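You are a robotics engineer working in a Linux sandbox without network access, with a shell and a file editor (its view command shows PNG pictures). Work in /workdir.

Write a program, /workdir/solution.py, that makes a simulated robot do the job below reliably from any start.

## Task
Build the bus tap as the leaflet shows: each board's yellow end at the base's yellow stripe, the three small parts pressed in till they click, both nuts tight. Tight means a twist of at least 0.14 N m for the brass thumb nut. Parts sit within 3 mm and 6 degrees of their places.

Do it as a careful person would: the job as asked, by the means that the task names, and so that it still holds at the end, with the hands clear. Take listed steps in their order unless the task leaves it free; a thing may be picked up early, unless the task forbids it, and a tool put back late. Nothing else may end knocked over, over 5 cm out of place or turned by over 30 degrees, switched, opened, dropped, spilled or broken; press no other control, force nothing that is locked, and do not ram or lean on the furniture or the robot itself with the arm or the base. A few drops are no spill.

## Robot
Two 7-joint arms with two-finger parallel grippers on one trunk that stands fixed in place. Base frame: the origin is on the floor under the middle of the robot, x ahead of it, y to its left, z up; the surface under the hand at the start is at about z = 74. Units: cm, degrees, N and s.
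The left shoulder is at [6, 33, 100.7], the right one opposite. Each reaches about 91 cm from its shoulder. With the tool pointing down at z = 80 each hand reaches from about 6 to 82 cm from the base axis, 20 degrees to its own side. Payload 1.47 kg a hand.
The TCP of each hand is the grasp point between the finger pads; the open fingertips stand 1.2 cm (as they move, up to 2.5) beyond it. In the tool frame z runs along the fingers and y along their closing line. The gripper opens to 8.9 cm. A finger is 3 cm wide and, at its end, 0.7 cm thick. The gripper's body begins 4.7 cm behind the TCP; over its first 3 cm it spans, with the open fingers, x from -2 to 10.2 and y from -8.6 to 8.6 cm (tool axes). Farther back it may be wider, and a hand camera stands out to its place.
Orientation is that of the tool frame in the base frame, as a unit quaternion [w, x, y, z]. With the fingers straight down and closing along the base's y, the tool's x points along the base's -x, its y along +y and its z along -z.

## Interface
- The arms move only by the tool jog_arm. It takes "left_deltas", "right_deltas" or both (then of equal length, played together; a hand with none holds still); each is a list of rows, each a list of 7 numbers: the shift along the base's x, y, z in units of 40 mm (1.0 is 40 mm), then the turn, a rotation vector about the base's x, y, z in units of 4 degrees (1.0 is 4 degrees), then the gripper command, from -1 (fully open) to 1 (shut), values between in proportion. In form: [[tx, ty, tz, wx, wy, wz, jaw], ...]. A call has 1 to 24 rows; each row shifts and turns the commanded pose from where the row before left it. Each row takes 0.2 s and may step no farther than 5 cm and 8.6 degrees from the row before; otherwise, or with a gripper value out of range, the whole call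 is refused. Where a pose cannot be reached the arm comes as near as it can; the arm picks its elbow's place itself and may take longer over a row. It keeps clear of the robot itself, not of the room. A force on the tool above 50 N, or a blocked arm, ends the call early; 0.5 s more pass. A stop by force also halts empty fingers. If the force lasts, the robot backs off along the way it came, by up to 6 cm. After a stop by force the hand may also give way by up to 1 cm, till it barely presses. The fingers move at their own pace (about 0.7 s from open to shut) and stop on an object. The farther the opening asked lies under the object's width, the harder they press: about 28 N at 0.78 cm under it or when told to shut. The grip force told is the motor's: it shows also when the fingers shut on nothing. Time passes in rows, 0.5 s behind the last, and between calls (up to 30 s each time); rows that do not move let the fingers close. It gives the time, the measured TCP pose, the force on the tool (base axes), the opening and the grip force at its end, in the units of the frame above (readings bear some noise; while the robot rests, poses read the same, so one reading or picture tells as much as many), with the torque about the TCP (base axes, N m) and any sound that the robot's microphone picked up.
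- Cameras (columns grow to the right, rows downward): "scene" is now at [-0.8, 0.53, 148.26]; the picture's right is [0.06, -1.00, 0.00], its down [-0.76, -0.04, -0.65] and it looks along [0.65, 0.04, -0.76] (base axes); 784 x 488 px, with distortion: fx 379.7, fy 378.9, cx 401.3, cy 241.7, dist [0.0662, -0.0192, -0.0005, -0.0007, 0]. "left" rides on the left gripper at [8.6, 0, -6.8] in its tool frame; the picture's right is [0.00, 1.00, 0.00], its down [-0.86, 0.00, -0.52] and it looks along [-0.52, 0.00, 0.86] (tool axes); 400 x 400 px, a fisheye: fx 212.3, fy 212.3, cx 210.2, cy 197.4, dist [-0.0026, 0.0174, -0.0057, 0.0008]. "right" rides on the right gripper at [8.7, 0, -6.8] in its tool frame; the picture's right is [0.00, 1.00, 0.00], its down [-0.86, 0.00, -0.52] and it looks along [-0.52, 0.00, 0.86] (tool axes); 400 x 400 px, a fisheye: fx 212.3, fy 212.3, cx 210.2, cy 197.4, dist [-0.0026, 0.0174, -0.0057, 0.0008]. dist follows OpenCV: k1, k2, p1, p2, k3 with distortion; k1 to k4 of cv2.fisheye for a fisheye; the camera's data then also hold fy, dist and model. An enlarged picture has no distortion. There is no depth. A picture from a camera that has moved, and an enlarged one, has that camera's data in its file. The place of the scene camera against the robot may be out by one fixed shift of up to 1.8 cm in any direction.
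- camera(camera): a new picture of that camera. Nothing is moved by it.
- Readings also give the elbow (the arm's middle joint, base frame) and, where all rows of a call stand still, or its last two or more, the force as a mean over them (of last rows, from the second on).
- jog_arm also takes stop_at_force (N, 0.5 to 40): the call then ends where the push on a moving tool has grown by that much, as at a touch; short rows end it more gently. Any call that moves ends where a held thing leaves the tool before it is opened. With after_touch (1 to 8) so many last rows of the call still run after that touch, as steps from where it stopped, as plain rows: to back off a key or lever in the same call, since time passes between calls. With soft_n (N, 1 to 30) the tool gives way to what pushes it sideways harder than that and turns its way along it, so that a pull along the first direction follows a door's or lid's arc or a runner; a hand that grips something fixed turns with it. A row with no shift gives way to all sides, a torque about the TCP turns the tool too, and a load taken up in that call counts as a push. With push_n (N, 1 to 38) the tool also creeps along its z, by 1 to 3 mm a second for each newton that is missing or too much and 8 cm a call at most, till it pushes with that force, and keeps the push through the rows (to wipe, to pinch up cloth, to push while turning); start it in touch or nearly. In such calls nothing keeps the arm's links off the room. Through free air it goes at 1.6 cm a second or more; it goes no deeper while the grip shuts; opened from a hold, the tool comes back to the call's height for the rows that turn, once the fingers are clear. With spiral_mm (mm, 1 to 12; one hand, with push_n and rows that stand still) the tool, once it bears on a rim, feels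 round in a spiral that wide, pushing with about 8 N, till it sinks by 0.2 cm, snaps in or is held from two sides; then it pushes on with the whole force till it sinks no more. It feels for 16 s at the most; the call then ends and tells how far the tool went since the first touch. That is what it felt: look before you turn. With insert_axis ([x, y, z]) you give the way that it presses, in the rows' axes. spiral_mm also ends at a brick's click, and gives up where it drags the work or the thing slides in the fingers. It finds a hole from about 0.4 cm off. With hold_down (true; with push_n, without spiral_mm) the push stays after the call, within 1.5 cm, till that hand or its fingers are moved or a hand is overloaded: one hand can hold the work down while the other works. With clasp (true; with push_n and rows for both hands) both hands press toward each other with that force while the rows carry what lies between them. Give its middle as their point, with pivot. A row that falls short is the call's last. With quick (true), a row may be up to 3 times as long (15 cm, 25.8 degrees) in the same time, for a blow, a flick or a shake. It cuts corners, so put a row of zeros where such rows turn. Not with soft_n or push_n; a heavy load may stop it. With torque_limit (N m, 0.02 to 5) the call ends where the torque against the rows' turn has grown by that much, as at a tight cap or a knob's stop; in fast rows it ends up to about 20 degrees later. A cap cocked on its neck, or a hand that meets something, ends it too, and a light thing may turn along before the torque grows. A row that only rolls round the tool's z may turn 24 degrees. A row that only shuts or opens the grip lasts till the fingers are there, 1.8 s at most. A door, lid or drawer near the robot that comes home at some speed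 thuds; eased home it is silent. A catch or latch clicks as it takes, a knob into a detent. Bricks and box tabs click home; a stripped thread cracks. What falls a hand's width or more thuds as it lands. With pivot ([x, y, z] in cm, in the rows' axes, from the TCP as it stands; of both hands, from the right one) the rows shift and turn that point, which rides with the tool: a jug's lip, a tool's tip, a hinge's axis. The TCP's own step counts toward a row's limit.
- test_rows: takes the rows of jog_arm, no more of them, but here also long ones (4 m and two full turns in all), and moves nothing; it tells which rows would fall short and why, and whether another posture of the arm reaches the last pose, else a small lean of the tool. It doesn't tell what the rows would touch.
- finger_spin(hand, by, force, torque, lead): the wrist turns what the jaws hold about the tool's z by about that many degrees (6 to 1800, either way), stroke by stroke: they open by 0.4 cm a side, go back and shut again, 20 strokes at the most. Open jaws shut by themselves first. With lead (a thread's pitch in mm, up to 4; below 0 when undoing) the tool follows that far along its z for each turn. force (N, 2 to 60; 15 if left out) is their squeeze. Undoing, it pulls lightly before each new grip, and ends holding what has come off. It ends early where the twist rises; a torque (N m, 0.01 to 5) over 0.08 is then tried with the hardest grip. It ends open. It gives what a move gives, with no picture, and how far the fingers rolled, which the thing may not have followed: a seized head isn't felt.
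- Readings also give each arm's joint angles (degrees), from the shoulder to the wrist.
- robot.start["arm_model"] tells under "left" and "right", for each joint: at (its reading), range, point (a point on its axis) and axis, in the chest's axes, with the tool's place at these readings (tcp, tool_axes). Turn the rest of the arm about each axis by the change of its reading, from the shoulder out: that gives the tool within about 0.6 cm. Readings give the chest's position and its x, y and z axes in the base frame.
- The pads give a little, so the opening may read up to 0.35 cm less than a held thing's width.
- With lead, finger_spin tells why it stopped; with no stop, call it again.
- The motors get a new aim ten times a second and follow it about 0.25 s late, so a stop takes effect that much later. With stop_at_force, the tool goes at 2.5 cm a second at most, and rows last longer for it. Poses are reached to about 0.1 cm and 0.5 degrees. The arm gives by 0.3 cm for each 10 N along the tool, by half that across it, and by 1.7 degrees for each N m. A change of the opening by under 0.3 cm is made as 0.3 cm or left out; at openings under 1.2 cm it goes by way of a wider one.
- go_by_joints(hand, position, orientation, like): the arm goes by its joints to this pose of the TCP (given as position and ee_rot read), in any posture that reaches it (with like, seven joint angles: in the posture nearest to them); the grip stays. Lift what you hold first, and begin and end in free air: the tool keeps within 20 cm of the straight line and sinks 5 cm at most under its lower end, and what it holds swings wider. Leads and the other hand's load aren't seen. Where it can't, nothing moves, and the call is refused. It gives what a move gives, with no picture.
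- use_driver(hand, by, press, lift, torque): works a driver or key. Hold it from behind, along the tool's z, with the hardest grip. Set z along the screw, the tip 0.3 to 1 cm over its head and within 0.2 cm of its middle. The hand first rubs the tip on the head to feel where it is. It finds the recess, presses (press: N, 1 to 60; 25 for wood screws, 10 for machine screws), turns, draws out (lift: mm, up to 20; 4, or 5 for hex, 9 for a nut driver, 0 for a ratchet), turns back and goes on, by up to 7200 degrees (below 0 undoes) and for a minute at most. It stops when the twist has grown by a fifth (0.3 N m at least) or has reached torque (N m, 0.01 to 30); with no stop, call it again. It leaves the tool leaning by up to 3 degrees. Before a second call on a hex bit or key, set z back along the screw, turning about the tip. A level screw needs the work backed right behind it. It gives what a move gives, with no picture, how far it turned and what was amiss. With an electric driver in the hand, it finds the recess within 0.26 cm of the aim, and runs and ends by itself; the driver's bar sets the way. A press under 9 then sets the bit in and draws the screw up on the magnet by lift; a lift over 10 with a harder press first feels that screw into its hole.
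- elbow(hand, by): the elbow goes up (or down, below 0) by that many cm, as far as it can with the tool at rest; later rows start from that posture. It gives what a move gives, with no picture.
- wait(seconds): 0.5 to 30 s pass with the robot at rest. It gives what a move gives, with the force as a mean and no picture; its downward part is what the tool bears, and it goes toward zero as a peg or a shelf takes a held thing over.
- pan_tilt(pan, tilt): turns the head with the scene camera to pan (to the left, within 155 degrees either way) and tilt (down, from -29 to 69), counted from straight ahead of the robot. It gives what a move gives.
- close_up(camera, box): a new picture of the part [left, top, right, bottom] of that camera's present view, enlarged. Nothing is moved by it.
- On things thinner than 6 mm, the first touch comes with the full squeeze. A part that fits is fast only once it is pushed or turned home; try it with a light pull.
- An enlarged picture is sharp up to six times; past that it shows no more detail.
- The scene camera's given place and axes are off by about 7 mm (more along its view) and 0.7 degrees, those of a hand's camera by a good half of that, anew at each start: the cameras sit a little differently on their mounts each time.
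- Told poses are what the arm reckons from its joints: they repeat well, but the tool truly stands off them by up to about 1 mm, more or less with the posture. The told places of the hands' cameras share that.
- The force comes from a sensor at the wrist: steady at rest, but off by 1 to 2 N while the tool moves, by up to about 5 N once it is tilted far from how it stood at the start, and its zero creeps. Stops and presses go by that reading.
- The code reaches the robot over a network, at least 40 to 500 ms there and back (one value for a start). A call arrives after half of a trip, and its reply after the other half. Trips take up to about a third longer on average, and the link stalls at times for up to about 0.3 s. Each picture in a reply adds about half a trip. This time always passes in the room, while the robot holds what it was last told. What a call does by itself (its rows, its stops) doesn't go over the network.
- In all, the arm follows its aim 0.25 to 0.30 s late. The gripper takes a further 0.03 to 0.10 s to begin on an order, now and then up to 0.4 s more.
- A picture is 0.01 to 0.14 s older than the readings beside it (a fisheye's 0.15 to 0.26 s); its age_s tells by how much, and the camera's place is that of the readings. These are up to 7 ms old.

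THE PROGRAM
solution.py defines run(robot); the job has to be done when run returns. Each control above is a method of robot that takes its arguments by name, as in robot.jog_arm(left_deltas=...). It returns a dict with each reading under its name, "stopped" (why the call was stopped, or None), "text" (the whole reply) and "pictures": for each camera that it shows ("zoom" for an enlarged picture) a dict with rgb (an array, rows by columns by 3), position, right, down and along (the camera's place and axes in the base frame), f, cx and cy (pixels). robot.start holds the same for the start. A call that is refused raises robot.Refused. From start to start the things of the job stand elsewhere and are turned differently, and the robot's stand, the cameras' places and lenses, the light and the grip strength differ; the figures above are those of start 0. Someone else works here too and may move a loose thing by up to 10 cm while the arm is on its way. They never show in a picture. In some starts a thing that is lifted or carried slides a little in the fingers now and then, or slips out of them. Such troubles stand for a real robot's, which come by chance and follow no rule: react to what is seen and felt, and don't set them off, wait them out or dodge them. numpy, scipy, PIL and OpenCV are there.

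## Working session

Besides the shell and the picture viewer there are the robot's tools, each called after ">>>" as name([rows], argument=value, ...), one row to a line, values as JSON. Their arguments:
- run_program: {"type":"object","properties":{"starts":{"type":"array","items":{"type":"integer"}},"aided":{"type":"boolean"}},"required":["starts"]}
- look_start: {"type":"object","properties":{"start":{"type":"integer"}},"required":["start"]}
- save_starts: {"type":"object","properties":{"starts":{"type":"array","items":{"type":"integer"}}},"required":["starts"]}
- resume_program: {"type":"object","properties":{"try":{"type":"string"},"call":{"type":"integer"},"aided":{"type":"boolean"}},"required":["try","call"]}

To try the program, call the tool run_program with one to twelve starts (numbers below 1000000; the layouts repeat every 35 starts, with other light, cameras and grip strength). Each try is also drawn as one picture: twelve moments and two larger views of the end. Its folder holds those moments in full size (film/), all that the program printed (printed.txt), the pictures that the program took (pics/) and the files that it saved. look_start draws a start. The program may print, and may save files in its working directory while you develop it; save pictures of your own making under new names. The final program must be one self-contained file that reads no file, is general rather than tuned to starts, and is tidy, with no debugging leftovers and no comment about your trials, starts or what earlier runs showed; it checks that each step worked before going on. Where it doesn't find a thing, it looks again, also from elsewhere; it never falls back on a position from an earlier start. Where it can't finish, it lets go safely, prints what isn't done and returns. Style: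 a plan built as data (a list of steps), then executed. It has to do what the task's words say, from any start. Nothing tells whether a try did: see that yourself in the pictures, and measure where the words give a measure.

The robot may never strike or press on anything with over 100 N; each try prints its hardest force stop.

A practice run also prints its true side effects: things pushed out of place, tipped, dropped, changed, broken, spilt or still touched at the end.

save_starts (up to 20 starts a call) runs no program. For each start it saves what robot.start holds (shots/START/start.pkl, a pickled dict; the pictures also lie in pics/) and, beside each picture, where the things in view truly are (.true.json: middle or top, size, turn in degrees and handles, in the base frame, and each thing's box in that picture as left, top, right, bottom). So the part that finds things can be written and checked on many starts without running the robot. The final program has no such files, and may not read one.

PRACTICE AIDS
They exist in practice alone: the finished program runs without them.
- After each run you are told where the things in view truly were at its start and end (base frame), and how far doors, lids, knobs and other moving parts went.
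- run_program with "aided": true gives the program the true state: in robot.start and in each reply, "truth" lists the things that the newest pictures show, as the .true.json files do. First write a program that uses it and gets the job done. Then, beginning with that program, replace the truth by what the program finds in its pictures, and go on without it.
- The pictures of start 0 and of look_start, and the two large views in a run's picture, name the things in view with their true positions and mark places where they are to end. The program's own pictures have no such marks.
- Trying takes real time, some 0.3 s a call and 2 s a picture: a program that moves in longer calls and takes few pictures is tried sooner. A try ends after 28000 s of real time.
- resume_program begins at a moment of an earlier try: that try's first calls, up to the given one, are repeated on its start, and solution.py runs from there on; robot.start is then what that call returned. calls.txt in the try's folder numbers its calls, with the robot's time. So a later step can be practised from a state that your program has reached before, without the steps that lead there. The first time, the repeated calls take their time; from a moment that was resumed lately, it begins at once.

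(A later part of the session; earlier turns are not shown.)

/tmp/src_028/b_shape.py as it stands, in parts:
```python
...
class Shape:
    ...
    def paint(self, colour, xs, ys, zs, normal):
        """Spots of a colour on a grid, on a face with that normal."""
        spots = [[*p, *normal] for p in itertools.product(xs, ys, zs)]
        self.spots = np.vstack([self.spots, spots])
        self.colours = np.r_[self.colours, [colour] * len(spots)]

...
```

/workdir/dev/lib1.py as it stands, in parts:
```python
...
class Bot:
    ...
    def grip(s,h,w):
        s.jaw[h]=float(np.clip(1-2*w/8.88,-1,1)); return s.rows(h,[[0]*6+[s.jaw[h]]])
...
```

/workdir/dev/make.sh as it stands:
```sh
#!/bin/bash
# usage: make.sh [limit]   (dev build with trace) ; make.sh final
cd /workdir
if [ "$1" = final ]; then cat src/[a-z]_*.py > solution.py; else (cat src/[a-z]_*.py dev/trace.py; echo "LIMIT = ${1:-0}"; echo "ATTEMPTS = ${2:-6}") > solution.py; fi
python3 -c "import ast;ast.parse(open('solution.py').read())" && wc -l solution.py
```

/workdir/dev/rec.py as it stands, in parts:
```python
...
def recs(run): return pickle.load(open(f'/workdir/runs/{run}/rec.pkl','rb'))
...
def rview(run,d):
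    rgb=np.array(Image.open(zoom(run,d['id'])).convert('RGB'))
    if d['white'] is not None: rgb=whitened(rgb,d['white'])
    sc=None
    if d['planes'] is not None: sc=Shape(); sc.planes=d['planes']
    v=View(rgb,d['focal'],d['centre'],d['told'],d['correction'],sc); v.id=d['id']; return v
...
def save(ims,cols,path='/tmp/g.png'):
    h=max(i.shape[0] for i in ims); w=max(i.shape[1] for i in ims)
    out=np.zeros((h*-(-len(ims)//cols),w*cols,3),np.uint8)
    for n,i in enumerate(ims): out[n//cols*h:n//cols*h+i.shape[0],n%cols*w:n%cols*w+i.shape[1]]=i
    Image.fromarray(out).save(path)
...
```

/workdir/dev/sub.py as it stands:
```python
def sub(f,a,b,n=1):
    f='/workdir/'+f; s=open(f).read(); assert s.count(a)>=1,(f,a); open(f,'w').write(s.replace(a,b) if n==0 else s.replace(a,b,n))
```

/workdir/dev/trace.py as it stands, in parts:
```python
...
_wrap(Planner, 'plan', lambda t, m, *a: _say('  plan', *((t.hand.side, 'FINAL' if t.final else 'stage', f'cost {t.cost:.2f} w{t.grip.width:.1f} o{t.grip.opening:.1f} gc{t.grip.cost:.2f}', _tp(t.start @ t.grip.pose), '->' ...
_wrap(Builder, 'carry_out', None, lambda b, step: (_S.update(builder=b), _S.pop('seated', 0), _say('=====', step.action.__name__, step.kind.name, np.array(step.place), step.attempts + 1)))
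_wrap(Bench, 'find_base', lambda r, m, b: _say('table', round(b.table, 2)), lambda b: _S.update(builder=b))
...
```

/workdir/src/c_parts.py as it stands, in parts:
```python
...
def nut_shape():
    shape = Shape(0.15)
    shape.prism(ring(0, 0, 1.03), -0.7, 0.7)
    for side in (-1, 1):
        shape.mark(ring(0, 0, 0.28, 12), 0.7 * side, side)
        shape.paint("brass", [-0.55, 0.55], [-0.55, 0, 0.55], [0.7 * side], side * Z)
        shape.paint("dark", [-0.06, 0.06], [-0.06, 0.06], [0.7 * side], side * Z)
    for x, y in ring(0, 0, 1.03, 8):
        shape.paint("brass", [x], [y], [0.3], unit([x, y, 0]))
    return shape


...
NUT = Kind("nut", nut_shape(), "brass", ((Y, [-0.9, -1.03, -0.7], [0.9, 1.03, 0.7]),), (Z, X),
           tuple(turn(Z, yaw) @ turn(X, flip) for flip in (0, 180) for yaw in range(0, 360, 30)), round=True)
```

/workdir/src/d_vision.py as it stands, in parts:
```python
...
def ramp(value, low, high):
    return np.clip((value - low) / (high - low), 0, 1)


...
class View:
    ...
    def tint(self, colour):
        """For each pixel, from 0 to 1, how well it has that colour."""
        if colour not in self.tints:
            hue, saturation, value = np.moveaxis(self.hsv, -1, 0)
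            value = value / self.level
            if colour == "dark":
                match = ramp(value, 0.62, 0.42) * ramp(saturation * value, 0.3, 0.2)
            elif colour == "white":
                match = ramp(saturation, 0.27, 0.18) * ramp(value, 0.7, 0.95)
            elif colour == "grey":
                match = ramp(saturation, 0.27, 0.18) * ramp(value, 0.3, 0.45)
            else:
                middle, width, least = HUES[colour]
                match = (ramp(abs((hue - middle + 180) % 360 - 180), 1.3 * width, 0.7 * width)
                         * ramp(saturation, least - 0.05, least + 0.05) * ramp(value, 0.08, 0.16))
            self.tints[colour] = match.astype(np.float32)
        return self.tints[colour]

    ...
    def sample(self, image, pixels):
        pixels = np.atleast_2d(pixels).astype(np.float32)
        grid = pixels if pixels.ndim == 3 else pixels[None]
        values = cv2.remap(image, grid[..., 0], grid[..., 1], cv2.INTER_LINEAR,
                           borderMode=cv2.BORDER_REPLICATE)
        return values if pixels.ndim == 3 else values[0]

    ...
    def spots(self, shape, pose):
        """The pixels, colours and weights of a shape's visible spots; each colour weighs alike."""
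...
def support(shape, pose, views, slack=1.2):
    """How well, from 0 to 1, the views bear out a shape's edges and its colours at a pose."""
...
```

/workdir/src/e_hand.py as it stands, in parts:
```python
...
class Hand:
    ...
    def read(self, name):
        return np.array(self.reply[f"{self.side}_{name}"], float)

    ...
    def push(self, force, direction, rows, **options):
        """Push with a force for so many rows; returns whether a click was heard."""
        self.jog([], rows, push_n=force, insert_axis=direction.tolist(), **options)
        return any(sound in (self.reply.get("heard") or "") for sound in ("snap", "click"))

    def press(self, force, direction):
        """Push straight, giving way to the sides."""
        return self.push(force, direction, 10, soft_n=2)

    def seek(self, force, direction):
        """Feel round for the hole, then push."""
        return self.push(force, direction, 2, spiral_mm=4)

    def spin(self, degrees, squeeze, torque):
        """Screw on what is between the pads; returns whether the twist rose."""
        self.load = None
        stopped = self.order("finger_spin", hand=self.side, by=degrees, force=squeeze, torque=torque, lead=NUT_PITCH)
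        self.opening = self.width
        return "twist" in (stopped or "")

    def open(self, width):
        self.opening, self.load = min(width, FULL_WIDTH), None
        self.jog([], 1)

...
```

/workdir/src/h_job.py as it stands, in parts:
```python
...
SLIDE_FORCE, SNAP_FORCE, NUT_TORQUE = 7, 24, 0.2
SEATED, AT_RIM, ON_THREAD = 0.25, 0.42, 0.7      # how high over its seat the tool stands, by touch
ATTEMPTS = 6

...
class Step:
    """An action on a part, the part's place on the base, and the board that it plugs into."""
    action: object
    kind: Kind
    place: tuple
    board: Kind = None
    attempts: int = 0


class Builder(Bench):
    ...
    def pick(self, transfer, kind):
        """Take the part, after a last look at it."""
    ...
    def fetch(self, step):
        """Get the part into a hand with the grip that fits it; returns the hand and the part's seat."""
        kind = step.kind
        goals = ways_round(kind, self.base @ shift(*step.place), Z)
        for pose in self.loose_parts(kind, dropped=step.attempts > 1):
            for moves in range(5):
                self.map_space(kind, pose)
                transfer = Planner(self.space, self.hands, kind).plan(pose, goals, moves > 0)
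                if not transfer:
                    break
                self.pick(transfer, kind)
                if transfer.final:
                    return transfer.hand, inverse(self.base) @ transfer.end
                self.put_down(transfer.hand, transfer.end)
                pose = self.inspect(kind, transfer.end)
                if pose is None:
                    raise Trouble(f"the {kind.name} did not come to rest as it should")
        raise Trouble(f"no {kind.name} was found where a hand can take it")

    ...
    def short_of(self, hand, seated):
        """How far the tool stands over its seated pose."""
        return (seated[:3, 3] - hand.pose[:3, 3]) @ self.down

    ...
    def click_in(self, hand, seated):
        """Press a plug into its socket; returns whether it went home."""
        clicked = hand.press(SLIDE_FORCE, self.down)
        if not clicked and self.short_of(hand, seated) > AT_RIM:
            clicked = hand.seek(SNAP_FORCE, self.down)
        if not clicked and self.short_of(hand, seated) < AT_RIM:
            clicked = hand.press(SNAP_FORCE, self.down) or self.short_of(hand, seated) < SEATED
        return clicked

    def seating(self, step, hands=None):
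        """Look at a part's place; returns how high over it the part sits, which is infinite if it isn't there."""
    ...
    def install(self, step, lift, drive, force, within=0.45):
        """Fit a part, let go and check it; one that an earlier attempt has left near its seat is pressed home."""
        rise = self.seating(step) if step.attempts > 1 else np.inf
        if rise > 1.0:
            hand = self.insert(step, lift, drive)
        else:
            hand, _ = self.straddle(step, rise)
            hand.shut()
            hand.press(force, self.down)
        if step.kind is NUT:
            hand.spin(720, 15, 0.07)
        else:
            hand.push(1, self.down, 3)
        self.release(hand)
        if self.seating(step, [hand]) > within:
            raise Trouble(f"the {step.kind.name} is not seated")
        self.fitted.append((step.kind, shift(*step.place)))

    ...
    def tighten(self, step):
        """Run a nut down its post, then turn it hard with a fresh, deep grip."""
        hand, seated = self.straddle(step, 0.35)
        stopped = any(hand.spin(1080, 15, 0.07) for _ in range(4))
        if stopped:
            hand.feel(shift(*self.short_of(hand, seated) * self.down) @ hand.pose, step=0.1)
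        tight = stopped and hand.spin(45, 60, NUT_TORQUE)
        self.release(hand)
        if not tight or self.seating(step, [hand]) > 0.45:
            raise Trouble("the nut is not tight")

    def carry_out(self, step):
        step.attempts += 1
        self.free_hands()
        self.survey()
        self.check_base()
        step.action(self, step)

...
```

```bash
cd /workdir; cat > /tmp/v.py <<'E'
exec(open('/workdir/dev/rec.py').read())
ims=[]
for run in ('030_start4','030_start2','030_start0','030_start17'):
    for r in recs(run):
        if r['what']=='seating' and r['kind']=='nut':
            v=rview(run,r['views'][0]); px,names,w=v.spots(NUT.shape,r['pose'])
            im=v.rgb.copy()
            for p in px: cv2.circle(im,tuple(int(x) for x in p),2,(255,0,255),-1)
            h=v.sample(v.hsv,px)
            print(run,r['call'],np.round(support(NUT.shape,r['pose'],[v]),2),np.round(np.median(h[names=='brass'],0),2), round(v.level,2))
            ims.append(cv2.resize(im,(260,260)))
save(ims,6)
E
python3 /tmp/v.py
```

```text
030_start4 613 [0.71 0.18] [53.37  0.47  0.99] 0.71
030_start4 651 [0.72 0.02] [60.56  0.05  0.99] 0.77
030_start4 672 [0.7  0.08] [59.61  0.22  0.99] 0.7
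030_start4 692 [0.85 0.07] [58.87  0.06  1.  ] 0.76
030_start2 618 [0.68 0.28] [52.73  0.47  0.89] 0.6
030_start2 661 [0.66 0.03] [64.54  0.22  0.95] 0.65
030_start2 668 [0.69 0.58] [42.31  0.68  0.69] 0.72
030_start2 684 [0.72 0.03] [65.17  0.21  0.98] 0.67
030_start2 721 [0.75 0.52] [43.    0.66  0.87] 0.67
030_start2 741 [0.77 0.71] [48.03  0.56  0.96] 0.72
030_start0 906 [0.44 0.24] [33.31  0.54  0.88] 0.89
030_start0 971 [0.71 0.49] [42.07  0.66  0.81] 0.85
030_start0 1020 [0.69 0.5 ] [40.08  0.69  0.78] 0.78
030_start0 1039 [0.67 0.41] [47.89  0.52  1.  ] 0.82
030_start0 1059 [0.86 0.67] [41.93  0.68  1.  ] 0.88
030_start17 655 [0.71 0.52] [44.45  0.64  0.7 ] 0.68
030_start17 718 [0.75 0.4 ] [45.54  0.59  0.99] 0.82
030_start17 739 [0.84 0.67] [40.62  0.7   0.45] 0.67
030_start17 774 [0.73 0.65] [43.34  0.65  0.86] 0.73
```

View /tmp/g.png

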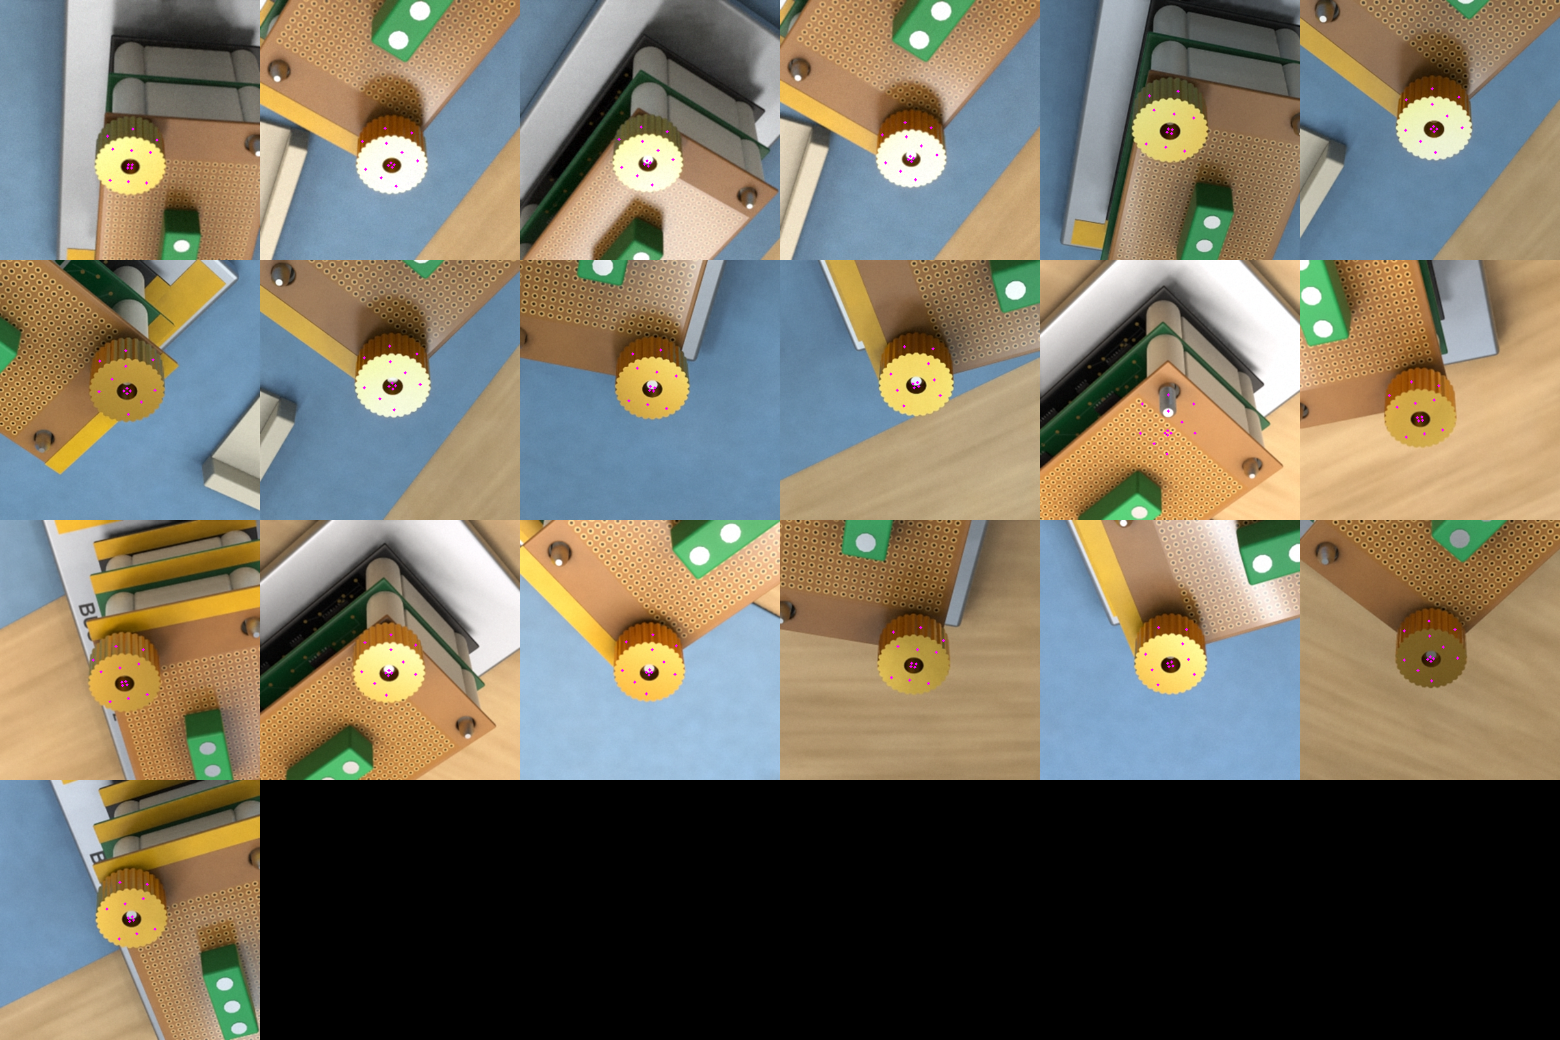

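```bash
cd /workdir; sed -n '62,100p' runs/030_start4/log.txt | cut -c1-230; echo; sed -n '401,425p' runs/030_start0/log.txt | cut -c1-230; echo;  sed -n '217,256p' runs/030_start0/log.txt | cut -c1-230
```

```text
[110 t210 r437] ===== plug_in red module [1.7  0.   1.88] 1
[114 t216 r450]   recognise red module [114] scene 0.97 [0.88 0.98] 0.28 [ 73.1  -15.19  75.04]/[-175.3  -13.5    1.2]   TRUE d[-0.6  -0.01  0.37] yaw-175.0 tilt14
[117 t223 r460]   recognise red module [117]  1.05 [0.96 0.95] 0.46 [ 72.53 -15.09  75.36]/[-174.5  -13.2    1.3]   TRUE d[-0.03 -0.11  0.05] yaw-175.0 tilt14
[121 t232 r475]   recognise red module [117, 121]  0.97 [0.72 0.94] 0.70 [ 72.54 -15.06  75.48]/[-174.7  -13.2    0.9]   TRUE d[-0.03 -0.14 -0.07] yaw-175.0 tilt14
[121 t232 r476]   plan right stage cost 2.20 w2.0 o3.2 gc0.38 [ 72.56 -15.03  77.53] yaw-174 tilt2 -> [ 41.69 -20.69  77.16] yaw135 tilt15 1.0s
[126 t244 r493]    merit pick 126 0.83 [0.61 1.  ] [ 72.6  -15.05  75.48]/[-174.6  -13.2    0.9]   TRUE d[-0.1  -0.15 -0.07] yaw-175.0 tilt14
[133 t255 r509]      jog_arm right {} [72.62, -15.01, 80.04] F [-0.4, -0.3, -0.5] T [0.04, -0.05, 0.01] w 0.0 stopped in row 4 (right hand): the held thing left the tool; the commanded pose is now the  
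[133 t255 r509] !! pick the red module slipped out of the fingers
[133 t255 r509] !! carry_out the red module slipped out of the fingers
[133 t255 r509] ===== plug_in red module [1.7  0.   1.88] 2
[142 t271 r535]   track 142 far [0.02 0.01] -0.07 [0.87 1.  ] board [-0.08 -0.09] -0.04   TRUE d[-0.07  0.02 -0.02] yaw-94.0 tilt0
[143 t271 r538]    merit seating 143 0.31 [0.44 0.  ] [ 1.63 -0.07  2.13]/[0.9 1.2 5. ]   TRUE d[ 13.33 -24.37  -1.98] yaw-174.0 tilt14
[143 t271 r538]   seating inf
[146 t275 r545]   from hand [59.37 10.79 76.03] []
[147 t275 r548]   recognise red module [147] scene 0.96 [0.87 0.98] 0.27 [ 73.03 -15.13  75.01]/[-174.5  -13.6    0.7]   TRUE d[-0.52 -0.07  0.4 ] yaw-174.0 tilt14
[152 t285 r562]   recognise red module [152]  1.08 [0.98 1.  ] 0.50 [ 72.5  -15.02  75.31]/[-174.   -14.6    0.7]   TRUE d[ 0.   -0.18  0.1 ] yaw-174.0 tilt14
[156 t295 r580]   recognise red module [152, 156]  0.97 [0.74 0.92] 0.87 [ 72.52 -14.98  75.48]/[-173.7  -14.4    0.6]   TRUE d[-0.02 -0.21 -0.07] yaw-174.0 tilt14
[156 t295 r580]   plan right stage cost 2.06 w2.0 o3.2 gc0.38 [ 72.59 -14.96  77.53] yaw-174 tilt1 -> [ 41.69 -20.69  77.16] yaw135 tilt15 0.8s
[161 t307 r596]    merit pick 161 0.90 [0.72 1.  ] [ 72.56 -14.99  75.48]/[-173.6  -14.4    0.6]   TRUE d[-0.05 -0.21 -0.07] yaw-174.0 tilt14
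[163 t311 r603]      jog_arm right {'stop_at_force': 4.0} [72.6, -14.94, 77.93] F [-0.3, -0.4, -1.0] T [0.05, -0.03, 0.02] w 3.19 stopped in row 7 (right hand): the force on the tool changed by as much as was asked; the   
[166 t315 r608] !! pick the fingers did not get hold of the red module
[166 t315 r608] !! carry_out the fingers did not get hold of the red module
[166 t315 r608] ===== plug_in red module [1.7  0.   1.88] 3
[173 t327 r629]   track 173 far [-0.   -0.03] 0.01 [0.86 1.  ] board [-0.08 -0.08] 0.05   TRUE d[-0.03  0.01 -0.02] yaw-94.0 tilt0
[174 t327 r631]    merit seating 174 0.32 [0.46 0.  ] [ 1.64 -0.05  2.17]/[1.1 1.5 4.7]   TRUE d[ 13.34 -24.36  -2.02] yaw-174.0 tilt14
[174 t327 r631]   seating inf
[177 t331 r638]   from hand [59.33 10.8  76.03] []
[178 t331 r641]   recognise red module [178] scene 0.96 [0.88 0.98] 0.28 [ 73.01 -15.13  74.99]/[-174.5  -13.6    0.8]   TRUE d[-0.51 -0.07  0.42] yaw-174.0 tilt14
[183 t341 r656]   recognise red module [183]  1.02 [0.88 1.  ] 0.50 [ 72.47 -15.05  75.32]/[-174.1  -14.7    0.6]   TRUE d[ 0.03 -0.15  0.09] yaw-174.0 tilt14
[187 t350 r671]   recognise red module [183, 187]  0.97 [0.76 0.93] 0.90 [ 72.49 -15.02  75.48]/[-173.8  -14.3    0.6]   TRUE d[ 0.01 -0.18 -0.07] yaw-174.0 tilt14
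[187 t350 r672]   plan right stage cost 3.50 w2.0 o3.2 gc1.20 [ 71.93 -15.06  77.51] yaw-174 tilt31 -> [ 42.   -19.95  76.98] yaw90 tilt45 1.2s
[193 t365 r692]    merit pick 193 0.92 [0.74 0.99] [ 72.48 -14.96  75.48]/[-173.9  -14.3    0.6]   TRUE d[ 0.02 -0.24 -0.07] yaw-174.0 tilt14
[200 t377 r712]   picked 2.0 offset [-0.08  0.    0.08] [ 52.  49. -39.  98.  58.  18. -28.]
[205 t393 r746]      jog_arm right {'stop_at_force': 3} [42.02, -19.94, 76.89] F [-0.8, -0.5, -1.0] T [-0.15, -0.02, 0.11] w 2.0 stopped in row 11 (right hand): the force on the tool changed by as much as was asked; the  
[210 t401 r760]   recognise red module [210]  1.10 [0.99 1.  ] 0.52 [ 42.05 -20.98  75.  ]/[90.6  0.1  0. ]   TRUE d[-0.05 -0.22  0.01] yaw90.0 tilt0
[213 t406 r769]   recognise red module [210, 213]  0.99 [0.81 0.98] 1.01 [ 42.05 -20.98  75.02]/[91.2  0.5 -0.2]   TRUE d[-0.05 -0.22 -0.01] yaw90.0 tilt0
[213 t406 r769]   plan right FINAL cost 1.22 w2.0 o3.2 gc0.05 [ 42.04 -20.96  77.42] yaw91 tilt1 -> [59.21  9.09 79.54] yaw-94 tilt0 0.1s
[218 t414 r782]    merit pick 218 0.87 [0.67 1.  ] [ 42.05 -21.    75.02]/[90.5  0.5 -0.2]   TRUE d[-0.05 -0.2  -0.01] yaw90.0 tilt0
[222 t422 r793]   picked 2.0 offset [ 0.02  0.   -0.02] [107.  37. -86. 143.  53.  48.  70.]

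[880 t1641 r2936] ===== stack nut [4.3  2.   6.58] 1
[886 t1651 r2951]   recognise nut [886] scene 0.90 [0.9 0.9]  [70.04 10.18 74.67]/[-22.9  -0.1   0. ]   TRUE d[-0.24  0.02  0.23] yaw-164.0 tilt0
[889 t1657 r2957]   recognise nut [889]  0.80 [0.75 0.93]  [69.92 10.36 74.84]/[ 46.1 -10.8  -0. ]   TRUE d[-0.12 -0.16  0.06] yaw-164.0 tilt0
[893 t1666 r2971]   recognise nut [889, 893]  0.78 [0.7  0.94]  [69.79 10.22 75.07]/[-143.9   -0.1   -0. ]   TRUE d[ 0.01 -0.02 -0.17] yaw-164.0 tilt0
[893 t1666 r2971]   plan left FINAL cost 0.79 w2.1 o3.3 gc0.00 [69.8  10.23 77.07] yaw-89 tilt0 -> [47.09  8.28 83.56] yaw163 tilt1 0.4s
[898 t1675 r2982]    merit pick 898 0.49 [0.6  0.25] [69.8  10.27 75.07]/[-89.6  -0.1  -0.1]   TRUE d[-0.   -0.07 -0.17] yaw-164.0 tilt0
[898 t1675 r2982] !! pick the nut is no longer where it was
[898 t1675 r2982] !! carry_out the nut is no longer where it was
[898 t1675 r2982] ===== stack nut [4.3  2.   6.58] 2
[905 t1691 r3005]   track 905 far [0.15 0.06] 0.22 [0.93 1.  ]   TRUE d[0.   0.07 0.11] yaw164.0 tilt1
[906 t1691 r3007]    merit seating 906 0.38 [0.44 0.24] [4.29 2.02 7.43]/[-0.  -1.7  2.9]   TRUE d[18.05 -7.32 -7.51] yaw-98.0 tilt0
[906 t1691 r3007]   seating inf
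[909 t1695 r3011]   recognise nut [909]  0.95 [0.98 0.88]  [69.17  9.93 75.74]/[-170.7   -0.    -0. ]   TRUE d[ 0.63  0.27 -0.84] yaw-164.0 tilt0
[909 t1695 r3012]   recognise nut [909]  0.00 [0. 0.]  [51.05 27.03 76.07]/[ 59.9 -90.    0. ]   TRUE d[ 18.75 -16.83  -1.17] yaw-164.0 tilt0
[909 t1695 r3012]   recognise nut [909]  0.00 [0. 0.]  [38.36  0.66 76.07]/[ -90.4  -82.9 -180. ]   TRUE d[26.64  0.24 -1.17] yaw-98.0 tilt0
[909 t1695 r3012]   recognise nut [909]  0.19 [0.21 0.15]  [40.41  1.83 76.08]/[ -5.5 -75.4 180. ]   TRUE d[24.59 -0.93 -1.18] yaw-98.0 tilt0
[909 t1695 r3012]   recognise nut [909]  0.66 [0.61 0.77]  [65.25  8.79 81.96]/[ 99.6 -89.9  -2.9]   TRUE d[ 4.55  1.41 -7.06] yaw-164.0 tilt0
[909 t1695 r3013]   recognise nut [909]  0.72 [0.67 0.85]  [51.02  8.66 81.94]/[-105.4  -82.5 -180. ]   TRUE d[13.98 -7.76 -7.04] yaw-98.0 tilt0
[909 t1695 r3013]   recognise nut [909]  0.20 [0.22 0.15]  [41.96  2.31 81.96]/[ -6.9 -73.9 180. ]   TRUE d[23.04 -1.41 -7.06] yaw-98.0 tilt0
[909 t1695 r3013]   recognise nut [909]  0.67 [0.62 0.77]  [64.94  8.71 82.48]/[101.5 -89.9  -2.7]   TRUE d[ 4.86  1.49 -7.58] yaw-164.0 tilt0
[909 t1695 r3013]   recognise nut [909]  0.76 [0.66 1.  ]  [51.02  8.54 82.51]/[-106.5  -81.7  180. ]   TRUE d[13.98 -7.64 -7.61] yaw-98.0 tilt0
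[909 t1695 r3014]   recognise nut [909]  0.15 [0.18 0.1 ]  [41.6   2.24 82.47]/[ 95.2 -90.   -0.5]   TRUE d[23.4  -1.34 -7.57] yaw-98.0 tilt0
[909 t1695 r3014]   recognise nut [909]  0.78 [0.69 1.  ]  [65.07  8.75 83.29]/[-74.5 -82.8 180. ]   TRUE d[ 4.73  1.45 -8.39] yaw-164.0 tilt0
[909 t1695 r3014]   recognise nut [909]  0.68 [0.59 0.89]  [51.05  8.58 83.49]/[-105.1  -67.2 -180. ]   TRUE d[13.95 -7.68 -8.59] yaw-98.0 tilt0
[909 t1695 r3014]   recognise nut [909]  0.14 [0.16 0.07]  [42.03  2.04 83.15]/[  6.8 -90.   -3.2]   TRUE d[22.97 -1.14 -8.25] yaw-98.0 tilt0

[485 t918 r1644] ===== plug_in purple plug [1.5  0.   4.44] 1
[490 t925 r1655]   recognise purple plug [490] scene 0.83 [0.9  0.69]  [71.49  4.71 74.54]/[ 66.1  -0.  -90. ]   TRUE d[-0.4  -0.01  0.26] yaw-115.0 tilt90
[493 t931 r1662]   recognise purple plug [493]  0.92 [0.89 1.  ]  [71.09  4.8  74.49]/[ 65.3   0.  -89.8]   TRUE d[-0.   -0.1   0.31] yaw-115.0 tilt90
[497 t940 r1675]   recognise purple plug [493, 497]  0.71 [0.58 0.87]  [71.1   4.71 74.86]/[-114.2    0.1   89.5]   TRUE d[-0.01 -0.   -0.06] yaw-115.0 tilt90
[497 t940 r1677]   plan left stage cost 2.03 w2.0 o3.2 gc0.05 [70.79  4.84 76.91] yaw156 tilt1 -> [42.   29.65 76.62] yaw-90 tilt0 2.3s
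[502 t954 r1694]    merit pick 502 0.75 [0.65 0.98] [71.15  4.66 74.86]/[-115.2    0.1   89.5]   TRUE d[-0.06  0.05 -0.06] yaw-115.0 tilt90
[509 t966 r1708]   picked 2.0 offset [-0.05  0.   -0.07] [22. 63.  4. 48. -4. 69. -0.]
[511 t969 r1714]      jog_arm left {} [49.61, 23.1, 87.09] F [0.4, 0.7, 0.4] T [-0.13, 0.07, -0.02] w 0.0 stopped in row 14 (left hand): the held thing left the tool; the commanded pose is now the thud 
[511 t969 r1714] !! follow the purple plug slipped out of the fingers clock: 969.4; left_position: [49.61, 23.1, 87.09]; left_ee_rot: [0.002, 0.868, 0.497, -0.002]; left_contact_force: [0.4, 0.7, 0.4]; left_wrist_torque: [-0.13, 0
[511 t969 r1714] !! carry_out the purple plug slipped out of the fingers
[511 t969 r1714] ===== plug_in purple plug [1.5  0.   4.44] 2
[520 t985 r1735]   track 520 far [-0.03  0.11] 0.17 [0.9 1. ] board [ 0.03 -0.02] -0.25   TRUE d[0.02 0.1  0.11] yaw164.0 tilt1
[521 t985 r1737]    merit seating 521 0.28 [0.4 0. ] [1.5  0.01 4.59]/[-0.4  0.3  1.7]   TRUE d[ 2.99 11.1  -5.01] yaw-45.0 tilt90
[521 t985 r1737]   seating inf
[524 t989 r1743]   recognise purple plug [524]  0.86 [0.98 0.64]  [53.45 19.92 75.23]/[-44.7  -0.   90. ]   TRUE d[-0.05  0.47 -0.63] yaw-45.0 tilt90
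[524 t989 r1744]   recognise purple plug [524]  0.83 [0.88 0.72]  [52.81 17.35 79.55]/[ 84.6  75.1 -51.6]   TRUE d[ 0.58  3.06 -4.95] yaw-45.0 tilt90
[524 t989 r1745]   recognise purple plug [524]  0.81 [0.93 0.54]  [52.88 16.54 80.51]/[125.6  20.2 -31.2]   TRUE d[ 0.51  3.86 -5.9 ] yaw-45.0 tilt90
[524 t989 r1745]   recognise purple plug [524]  0.87 [0.93 0.74]  [52.58 16.06 81.63]/[137.3  -4.3  -6.7]   TRUE d[ 0.82  4.34 -7.02] yaw-45.0 tilt90
[524 t989 r1746]   recognise purple plug [524]  0.84 [0.9  0.68]  [52.54 15.79 82.13]/[138.   -4.3  -7.5]   TRUE d[ 0.86  4.61 -7.52] yaw-45.0 tilt90
[524 t989 r1746]   from hand [51.88  8.9  78.36] ['[52.58 16.06 81.63]/[137.3  -4.3  -6.7]', '[53.45 19.92 75.23]/[-44.7  -0.   90. ]']
[527 t995 r1754]   recognise purple plug [527]  0.43 [0.37 0.58]  [52.34 17.93 81.52]/[-36.8 -89.8 -93.7]   TRUE d[ 1.07  2.47 -6.92] yaw-45.0 tilt90
[530 t999 r1759]   recognise purple plug [530]  0.85 [0.78 1.  ]  [53.43 20.42 74.46]/[-44.9  -0.1  90. ]   TRUE d[-0.04 -0.02  0.14] yaw-45.0 tilt90
[533 t1005 r1769]   recognise purple plug [530, 533]  0.76 [0.59 0.98]  [53.42 20.38 74.64]/[134.9  -0.1 -89.6]   TRUE d[-0.03  0.01 -0.04] yaw-45.0 tilt90
[533 t1005 r1772]   plan left stage cost 2.34 w2.0 o3.2 gc0.05 [53.18 20.14 76.69] yaw-135 tilt0 -> [42.   26.65 76.62] yaw-90 tilt0 2.4s
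[538 t1015 r1784]    merit pick 538 0.64 [0.49 0.99] [53.41 20.39 74.64]/[134.2  -0.1 -89.6]   TRUE d[-0.02  0.   -0.04] yaw-45.0 tilt90
[545 t1027 r1798]   picked 2.0 offset [-0.    0.   -0.05] [ 67.  32. -54. 122.  38.  45.  33.]
[549 t1038 r1815]      jog_arm left {'stop_at_force': 3} [42.0, 26.64, 76.64] F [0.5, 0.2, 0.8] T [-0.05, 0.07, -0.02] w 2.0 stopped in row 10 (left hand): the force on the tool changed by as much as was asked; the   
[554 t1043 r1824]   recognise purple plug [554]  0.95 [0.92 1.  ]  [41.98 26.94 74.48]/[179.6  -0.  -89.9]   TRUE d[0.02 0.05 0.12] yaw0.0 tilt90
[557 t1049 r1833]   recognise purple plug [554, 557]  0.83 [0.66 0.97]  [41.99 26.98 74.67]/[-0.3  0.  89.3]   TRUE d[ 0.01  0.01 -0.07] yaw0.0 tilt90
[557 t1049 r1834]   plan left stage cost 1.29 w2.0 o3.2 gc0.57 [41.98 25.07 76.64] yaw-90 tilt59 -> [43.37 25.6  76.87] yaw135 tilt30 0.9s
[563 t1065 r1854]    merit pick 563 0.71 [0.65 0.83] [42.05 27.05 74.67]/[-0.5  0.  89.3]   TRUE d[-0.05 -0.06 -0.07] yaw0.0 tilt90
[570 t1076 r1866]   picked 2.0 offset [0.02 0.   0.06] [106.  69. -69. 126.  16.  63. 109.]
[574 t1086 r1885]      jog_arm left {'stop_at_force': 4.0} [43.41, 25.63, 84.36] F [-0.2, 0.3, 0.2] T [-0.1, -0.04, -0.01] w 0.0 stopped in row 7 (left hand): the held thing left the tool; the commanded pose is now the   
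[574 t1086 r1885] !! carry_out the purple plug slipped out of the fingers
[574 t1086 r1885] ===== plug_in purple plug [1.5  0.   4.44] 3
[584 t1111 r1917]   track 584 far [-0.   -0.02] -0.07 [0.92 1.  ] board [ 0.05 -0.02] -0.26   TRUE d[0.01 0.08 0.11] yaw164.0 tilt1
[585 t1111 r1919]    merit seating 585 0.28 [0.4 0. ] [1.5  0.03 4.57]/[-0.1  0.4  1.5]   TRUE d[-4.52 13.8  -4.98] yaw-136.0 tilt90
[585 t1111 r1919]   seating inf
[588 t1115 r1925]   recognise purple plug [588]  0.69 [0.74 0.59]  [46.13 21.91 76.27]/[ 38.1 -12.1  -9.8]   TRUE d[-0.24  1.19 -1.66] yaw-136.0 tilt90
[588 t1115 r1926]   recognise purple plug [588]  0.62 [0.55 0.78]  [46.77 19.52 79.77]/[-142.8  -80.6  108.3]   TRUE d[-0.87  3.58 -5.17] yaw-136.0 tilt90
```

```bash
cd /workdir; cp -r src /tmp/src_030; cat > /tmp/e.py <<'E'
exec(open('/workdir/dev/sub.py').read())
sub('src/d_vision.py', '''            elif colour == "grey":
''', '''            elif colour == "gleam":
                match = np.maximum(self.tint("brass"), ramp(abs(hue - 57), 17, 12) * ramp(self.hsv[..., 2], 0.8, 0.88))
            elif colour == "grey":
''')
sub('src/c_parts.py', 'shape.paint("brass", [-0.55, 0.55]', 'shape.paint("gleam", [-0.55, 0.55]')
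sub('src/h_job.py', '''        """Press a plug into its socket; returns whether it went home."""
        clicked = hand.press(SLIDE_FORCE, self.down)
        if not clicked and self.short_of(hand, seated) > AT_RIM:
            clicked = hand.seek(SNAP_FORCE, self.down)
        if not clicked and self.short_of(hand, seated) < AT_RIM:
            clicked = hand.press(SNAP_FORCE, self.down) or self.short_of(hand, seated) < SEATED
        return clicked
''', '''        """Press a plug into its socket, feeling round for it if need be; returns whether it went home."""
        pushes = (hand.press, SLIDE_FORCE), (hand.press, SNAP_FORCE), (hand.seek, SNAP_FORCE), (hand.press, SNAP_FORCE)
        return any(push(force, self.down) for push, force in pushes) or self.short_of(hand, seated) < SEATED
''')
sub('src/h_job.py', '''SEATED, AT_RIM, ON_THREAD = 0.25, 0.42, 0.7      # how high over its seat the tool stands, by touch
ATTEMPTS = 6''', '''SEATED, ON_THREAD = 0.25, 0.7             # how high over its seat the tool may stand, by touch
ATTEMPTS = 10''')
sub('src/h_job.py', '''    attempts: int = 0
''', '''    begun: bool = False              # whether a hand has had the part
''')
sub('src/h_job.py', 'dropped=step.attempts > 1', 'dropped=step.begun')
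sub('src/h_job.py', '''                self.pick(transfer, kind)
''', '''                self.pick(transfer, kind)
                step.begun = True
''')
sub('src/h_job.py', 'self.seating(step) if step.attempts > 1 else', 'self.seating(step) if step.begun else')
sub('src/h_job.py', '''        step.attempts += 1
''', '')
sub('src/h_job.py', '''            hand.push(1, self.down, 3)
''', '''            hand.press(2, self.down, 5)
''')
sub('src/e_hand.py', '''    def press(self, force, direction):
        """Push straight, giving way to the sides."""
        return self.push(force, direction, 10, soft_n=2)''', '''    def press(self, force, direction, rows=10):
        """Push straight, giving way to the sides."""
        return self.push(force, direction, rows, soft_n=2)''')
sub('src/h_job.py', '''        """Run a nut down its post, then turn it hard with a fresh, deep grip."""''', '''        """Run a nut down its post, then turn it with a fresh, deep grip till the full twist is felt twice."""''')
sub('src/h_job.py', '''tight = stopped and hand.spin(45, 60, NUT_TORQUE)''', '''tight = stopped and 2 in itertools.accumulate(hand.spin(45, 60, NUT_TORQUE) for _ in range(4))''')
sub('dev/trace.py', 'np.array(step.place), step.attempts + 1)', 'np.array(step.place), step.begun)')
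E
python3 /tmp/e.py; python3 /tmp/v.py | cut -c1-32; awk 'length>120' src/*.py
```

```text
030_start4 613 [0.71 0.54] [48.0
030_start4 651 [0.72 0.42] [31.1
030_start4 672 [0.7  0.57] [50.5
030_start4 692 [0.85 0.54] [30.4
030_start2 618 [0.68 0.46] [60.3
030_start2 661 [0.66 0.51] [31.9
030_start2 668 [0.69 0.62] [35.6
030_start2 684 [0.72 0.51] [32.0
030_start2 721 [0.75 0.54] [31.4
030_start2 741 [0.77 0.71] [31.3
030_start0 906 [0.44 0.26] [33.3
030_start0 971 [0.71 0.52] [30.7
030_start0 1020 [0.69 0.55] [35.
030_start0 1039 [0.67 0.69] [32.
030_start0 1059 [0.86 0.66] [29.
030_start17 655 [0.71 0.55] [31.
030_start17 718 [0.75 0.55] [30.
030_start17 739 [0.84 0.67] [30.
030_start17 774 [0.73 0.68] [35.
```

```bash
cd /workdir; cat > /tmp/e.py <<'E'
exec(open('/workdir/dev/sub.py').read())
sub('src/h_job.py', '''        pushes = (hand.press, SLIDE_FORCE), (hand.press, SNAP_FORCE), (hand.seek, SNAP_FORCE), (hand.press, SNAP_FORCE)
        return any(push(force, self.down) for push, force in pushes) or self.short_of(hand, seated) < SEATED
''', '''        for enter in (hand.press, hand.seek):
            enter(SLIDE_FORCE + 2, self.down)
            if hand.press(SNAP_FORCE, self.down) or self.short_of(hand, seated) < SEATED:
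                return True
        return False
''')
E
python3 /tmp/e.py; dev/make.sh 0 6
```

```text
2006 solution.py
```

>>> run_program(starts=[53,56,57,60], aided=true)

```text
start 53: the program ran to its end; ended at 1385 s after 668 calls; force stops 0; side effects: none; picture: runs/031_start53/film.png
truly, at the start (base frame, cm): bus tap base middle [53.4, -3.5, 78.2], turned 92.0 degrees; black interface board middle [54.3, 18.3, 76.1], turned -5.0 degrees; green driver board middle [55.1, 27.0, 76.1], turned -5.0 degrees; brown perfboard middle [66.1, 5.4, 75.7], turned -95.0 degrees; white spacer bar middle [36.0, -19.2, 75.2], turned -106.0 degrees; white spacer bar middle [66.8, -34.5, 75.4], turned -49.0 degrees; white spacer bar middle [49.8, -27.5, 75.4], turned -108.0 degrees; white spacer bar middle [57.8, -33.7, 75.4], turned -135.0 degrees; blue transceiver module middle [58.2, -24.9, 75.2], turned -47.0 degrees; red isolator module middle [52.5, -22.4, 75.2], turned 173.0 degrees; purple resistor plug middle [43.5, 0.9, 74.6], turned 178.0 degrees; brass thumb nut middle [69.3, 1.9, 74.9], turned 64.0 degrees; brass thumb nut middle [55.4, -16.1, 74.9], turned -120.0 degrees; board rest middle [54.6, 18.2, 74.9], turned -95.0 degrees; teal battery cell middle [53.3, -43.5, 78.1], turned -90.0 degrees; new gear middle [52.2, 42.1, 74.8], turned -90.0 degrees
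truly, at the end (base frame, cm): bus tap base middle [52.8, -3.3, 78.2], turned 90.0 degrees; black interface board middle [52.7, -3.7, 76.3], turned 90.0 degrees; green driver board middle [52.7, -3.7, 78.8], turned 90.0 degrees; brown perfboard middle [52.8, -3.6, 81.6], turned 90.0 degrees; white spacer bar middle [52.8, -7.7, 77.2], turned 90.0 degrees; white spacer bar middle [52.8, 0.9, 79.7], turned -90.0 degrees; white spacer bar middle [52.8, 0.9, 77.2], turned 90.0 degrees; white spacer bar middle [52.8, -7.6, 79.7], turned 90.0 degrees; blue transceiver module middle [52.7, -5.1, 77.1], turned 90.0 degrees; red isolator module middle [52.7, -1.7, 77.1], turned 90.0 degrees; purple resistor plug middle [52.7, -2.0, 79.6], turned 90.0 degrees; brass thumb nut middle [54.8, -7.6, 81.8], turned 80.0 degrees; brass thumb nut middle [50.8, 1.0, 81.8], turned 68.0 degrees; teal battery cell middle [51.3, -48.3, 78.1], turned -90.0 degrees; red knurled nut middle [58.2, 57.1, 85.9], turned -90.0 degrees; stripped gear middle [55.1, 57.1, 81.2], turned -90.0 degrees
Trouble: the green board slipped out of the fingers.
Trouble: the right hand finds no way to where it should go.
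The bus tap is built.
calls 668 clock 1385.0 real 3479

start 56: the program ran to its end; ended at 2239 s after 1294 calls; force stops 0; side effects: none; picture: runs/031_start56/film.png
truly, at the start (base frame, cm): bus tap base middle [55.6, -4.0, 78.1], turned -88.0 degrees; black interface board middle [62.5, 23.1, 76.1], turned -3.0 degrees; green driver board middle [63.0, 31.9, 76.1], turned -3.0 degrees; brown perfboard middle [65.1, 11.4, 76.3], turned 89.0 degrees; white spacer bar middle [89.0, -22.5, 75.4], turned 159.0 degrees; white spacer bar middle [67.9, -16.0, 75.4], turned 3.0 degrees; white spacer bar middle [69.6, 2.3, 75.4], turned 95.0 degrees; white spacer bar middle [64.6, -22.9, 75.4], turned 27.0 degrees; blue transceiver module middle [56.3, -15.4, 75.2], turned 83.0 degrees; red isolator module middle [72.6, 15.4, 75.2], turned -88.0 degrees; purple resistor plug middle [67.6, -5.9, 74.8], turned -81.0 degrees; brass thumb nut middle [73.7, 9.2, 74.9], turned 115.0 degrees; brass thumb nut middle [75.2, -1.5, 74.9], turned -56.0 degrees; board rest middle [62.8, 23.1, 74.9], turned -93.0 degrees; teal battery cell middle [63.3, -38.5, 78.1], turned -90.0 degrees; teal battery cell middle [61.3, -43.3, 78.1], turned -90.0 degrees
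truly, at the end (base frame, cm): bus tap base middle [55.3, -3.9, 78.1], turned -89.0 degrees; black interface board middle [55.4, -3.6, 76.2], turned -90.0 degrees; green driver board middle [55.3, -3.6, 78.8], turned -90.0 degrees; brown perfboard middle [65.1, 11.4, 76.3], turned 89.0 degrees; white spacer bar middle [89.0, -22.5, 75.4], turned 159.0 degrees; white spacer bar middle [55.2, 0.4, 79.6], turned 91.0 degrees; white spacer bar middle [55.3, 0.4, 77.1], turned -89.0 degrees; white spacer bar middle [55.4, -8.2, 77.1], turned 90.0 degrees; blue transceiver module middle [55.4, -2.1, 77.0], turned -90.0 degrees; red isolator module middle [55.4, -5.5, 77.0], turned -90.0 degrees; purple resistor plug middle [55.3, -5.3, 79.5], turned -90.0 degrees; brass thumb nut middle [73.7, 9.2, 74.9], turned 115.0 degrees; brass thumb nut middle [75.2, -1.5, 74.9], turned -56.0 degrees; teal battery cell middle [61.3, -43.3, 78.1], turned -90.0 degrees; teal battery cell middle [63.3, -38.5, 78.1], turned -90.0 degrees; new gear middle [62.2, 47.1, 74.8], turned -90.0 degrees
Trouble: the green board slipped out of the fingers.
Trouble: no spacer was found where a hand can take it.
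Trouble: no spacer was found where a hand can take it.
Trouble: no spacer was found where a hand can take it.
Trouble: no spacer was found where a hand can take it.
Trouble: no spacer was found where a hand can take it.
Trouble: the right hand did not get where it should (it fell short).
Not done: stack (spacer), stack (brown board), stack (nut), stack (nut), tighten (nut), tighten (nut).
calls 1294 clock 2238.5 real 3767

start 57: the program ran to its end; ended at 1402 s after 678 calls; force stops 0; side effects: none; picture: runs/031_start57/film.png
truly, at the start (base frame, cm): bus tap base middle [51.0, -3.9, 78.1], turned 3.0 degrees; black interface board middle [56.5, 23.4, 76.1], turned 0.0 degrees; green driver board middle [56.5, 32.2, 76.1], turned 0.0 degrees; brown perfboard middle [47.2, 14.6, 74.9], turned 178.0 degrees; white spacer bar middle [45.8, -30.1, 75.4], turned 10.0 degrees; white spacer bar middle [40.3, -2.5, 75.2], turned -22.0 degrees; white spacer bar middle [47.8, -14.9, 75.4], turned -17.0 degrees; white spacer bar middle [57.6, 4.5, 75.4], turned -107.0 degrees; blue transceiver module middle [36.8, -13.0, 75.0], turned -179.0 degrees; red isolator module middle [59.1, -33.0, 75.2], turned 95.0 degrees; purple resistor plug middle [67.8, -19.6, 75.2], turned 105.0 degrees; brass thumb nut middle [66.1, 4.2, 74.9], turned -117.0 degrees; brass thumb nut middle [55.9, -12.5, 74.9], turned -17.0 degrees; teal battery cell middle [53.3, -38.5, 78.1], turned -90.0 degrees; teal battery cell middle [57.3, -38.5, 78.1], turned -90.0 degrees; teal battery cell middle [51.3, -43.3, 78.1], turned -90.0 degrees
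truly, at the end (base frame, cm): bus tap base middle [50.6, -3.8, 78.1], turned 1.0 degrees; black interface board middle [50.3, -3.9, 76.2], turned 1.0 degrees; green driver board middle [50.3, -3.8, 78.7], turned 1.0 degrees; brown perfboard middle [50.2, -3.9, 81.5], turned 1.0 degrees; white spacer bar middle [46.3, -3.9, 79.5], turned 1.0 degrees; white spacer bar middle [54.9, -3.8, 79.7], turned -179.0 degrees; white spacer bar middle [46.3, -3.9, 77.0], turned 1.0 degrees; white spacer bar middle [54.9, -3.8, 77.1], turned 1.0 degrees; blue transceiver module middle [48.9, -3.9, 76.9], turned 1.0 degrees; red isolator module middle [52.3, -3.8, 77.0], turned 1.0 degrees; purple resistor plug middle [52.0, -3.8, 79.6], turned 0.0 degrees; brass thumb nut middle [46.3, -5.9, 81.6], turned 160.0 degrees; brass thumb nut middle [54.8, -1.7, 81.7], turned 163.0 degrees; teal battery cell middle [51.3, -43.3, 78.1], turned -90.0 degrees; red knurled nut middle [58.2, 62.1, 85.9], turned -90.0 degrees; teal battery cell middle [53.3, -38.5, 78.1], turned -90.0 degrees
The bus tap is built.
calls 678 clock 1401.5 real 3617

start 60: the program ran to its end; ended at 1479 s after 658 calls; force stops 0; side effects: none; picture: runs/031_start60/film.png
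truly, at the start (base frame, cm): bus tap base middle [54.8, 9.9, 78.2], turned -90.0 degrees; black interface board middle [54.8, 32.4, 76.1], turned 10.0 degrees; green driver board middle [53.4, 41.1, 76.1], turned 10.0 degrees; brown perfboard middle [66.8, 23.9, 75.9], turned -106.0 degrees; white spacer bar middle [54.2, -7.0, 75.4], turned -62.0 degrees; white spacer bar middle [78.1, -19.9, 75.4], turned -43.0 degrees; white spacer bar middle [47.3, 11.3, 75.4], turned -27.0 degrees; white spacer bar middle [58.9, -20.0, 75.4], turned -2.0 degrees; blue transceiver module middle [62.6, -15.5, 75.4], turned 3.0 degrees; red isolator module middle [43.6, -24.8, 75.0], turned 115.0 degrees; purple resistor plug middle [48.3, -14.7, 74.8], turned -119.0 degrees; brass thumb nut middle [65.4, 27.6, 74.9], turned 92.0 degrees; brass thumb nut middle [69.0, 8.8, 74.9], turned -86.0 degrees; board rest middle [55.1, 32.4, 74.9], turned -80.0 degrees; teal battery cell middle [53.3, -28.5, 78.1], turned -90.0 degrees; new gear middle [52.2, 57.1, 74.8], turned -90.0 degrees
truly, at the end (base frame, cm): bus tap base middle [54.5, 9.8, 78.2], turned -93.0 degrees; black interface board middle [54.5, 10.1, 76.3], turned -93.0 degrees; green driver board middle [54.5, 10.2, 78.8], turned -93.0 degrees; brown perfboard middle [54.5, 10.2, 81.6], turned -93.0 degrees; white spacer bar middle [54.7, 14.1, 77.2], turned -92.0 degrees; white spacer bar middle [54.3, 5.6, 79.7], turned 87.0 degrees; white spacer bar middle [54.3, 5.6, 77.2], turned 87.0 degrees; white spacer bar middle [54.7, 14.1, 79.7], turned -93.0 degrees; blue transceiver module middle [54.6, 11.5, 77.1], turned -93.0 degrees; red isolator module middle [54.4, 8.1, 77.1], turned -93.0 degrees; purple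 resistor plug middle [54.4, 8.5, 79.6], turned -92.0 degrees; brass thumb nut middle [56.3, 5.5, 81.8], turned -129.0 degrees; brass thumb nut middle [52.7, 14.2, 81.8], turned -131.0 degrees; teal battery cell middle [51.3, -33.3, 78.1], turned -90.0 degrees; new gear middle [52.2, 57.1, 74.8], turned -90.0 degrees; teal battery cell middle [55.3, -33.3, 78.1], turned -90.0 degrees
The bus tap is built.
calls 658 clock 1479.0 real 3425
```

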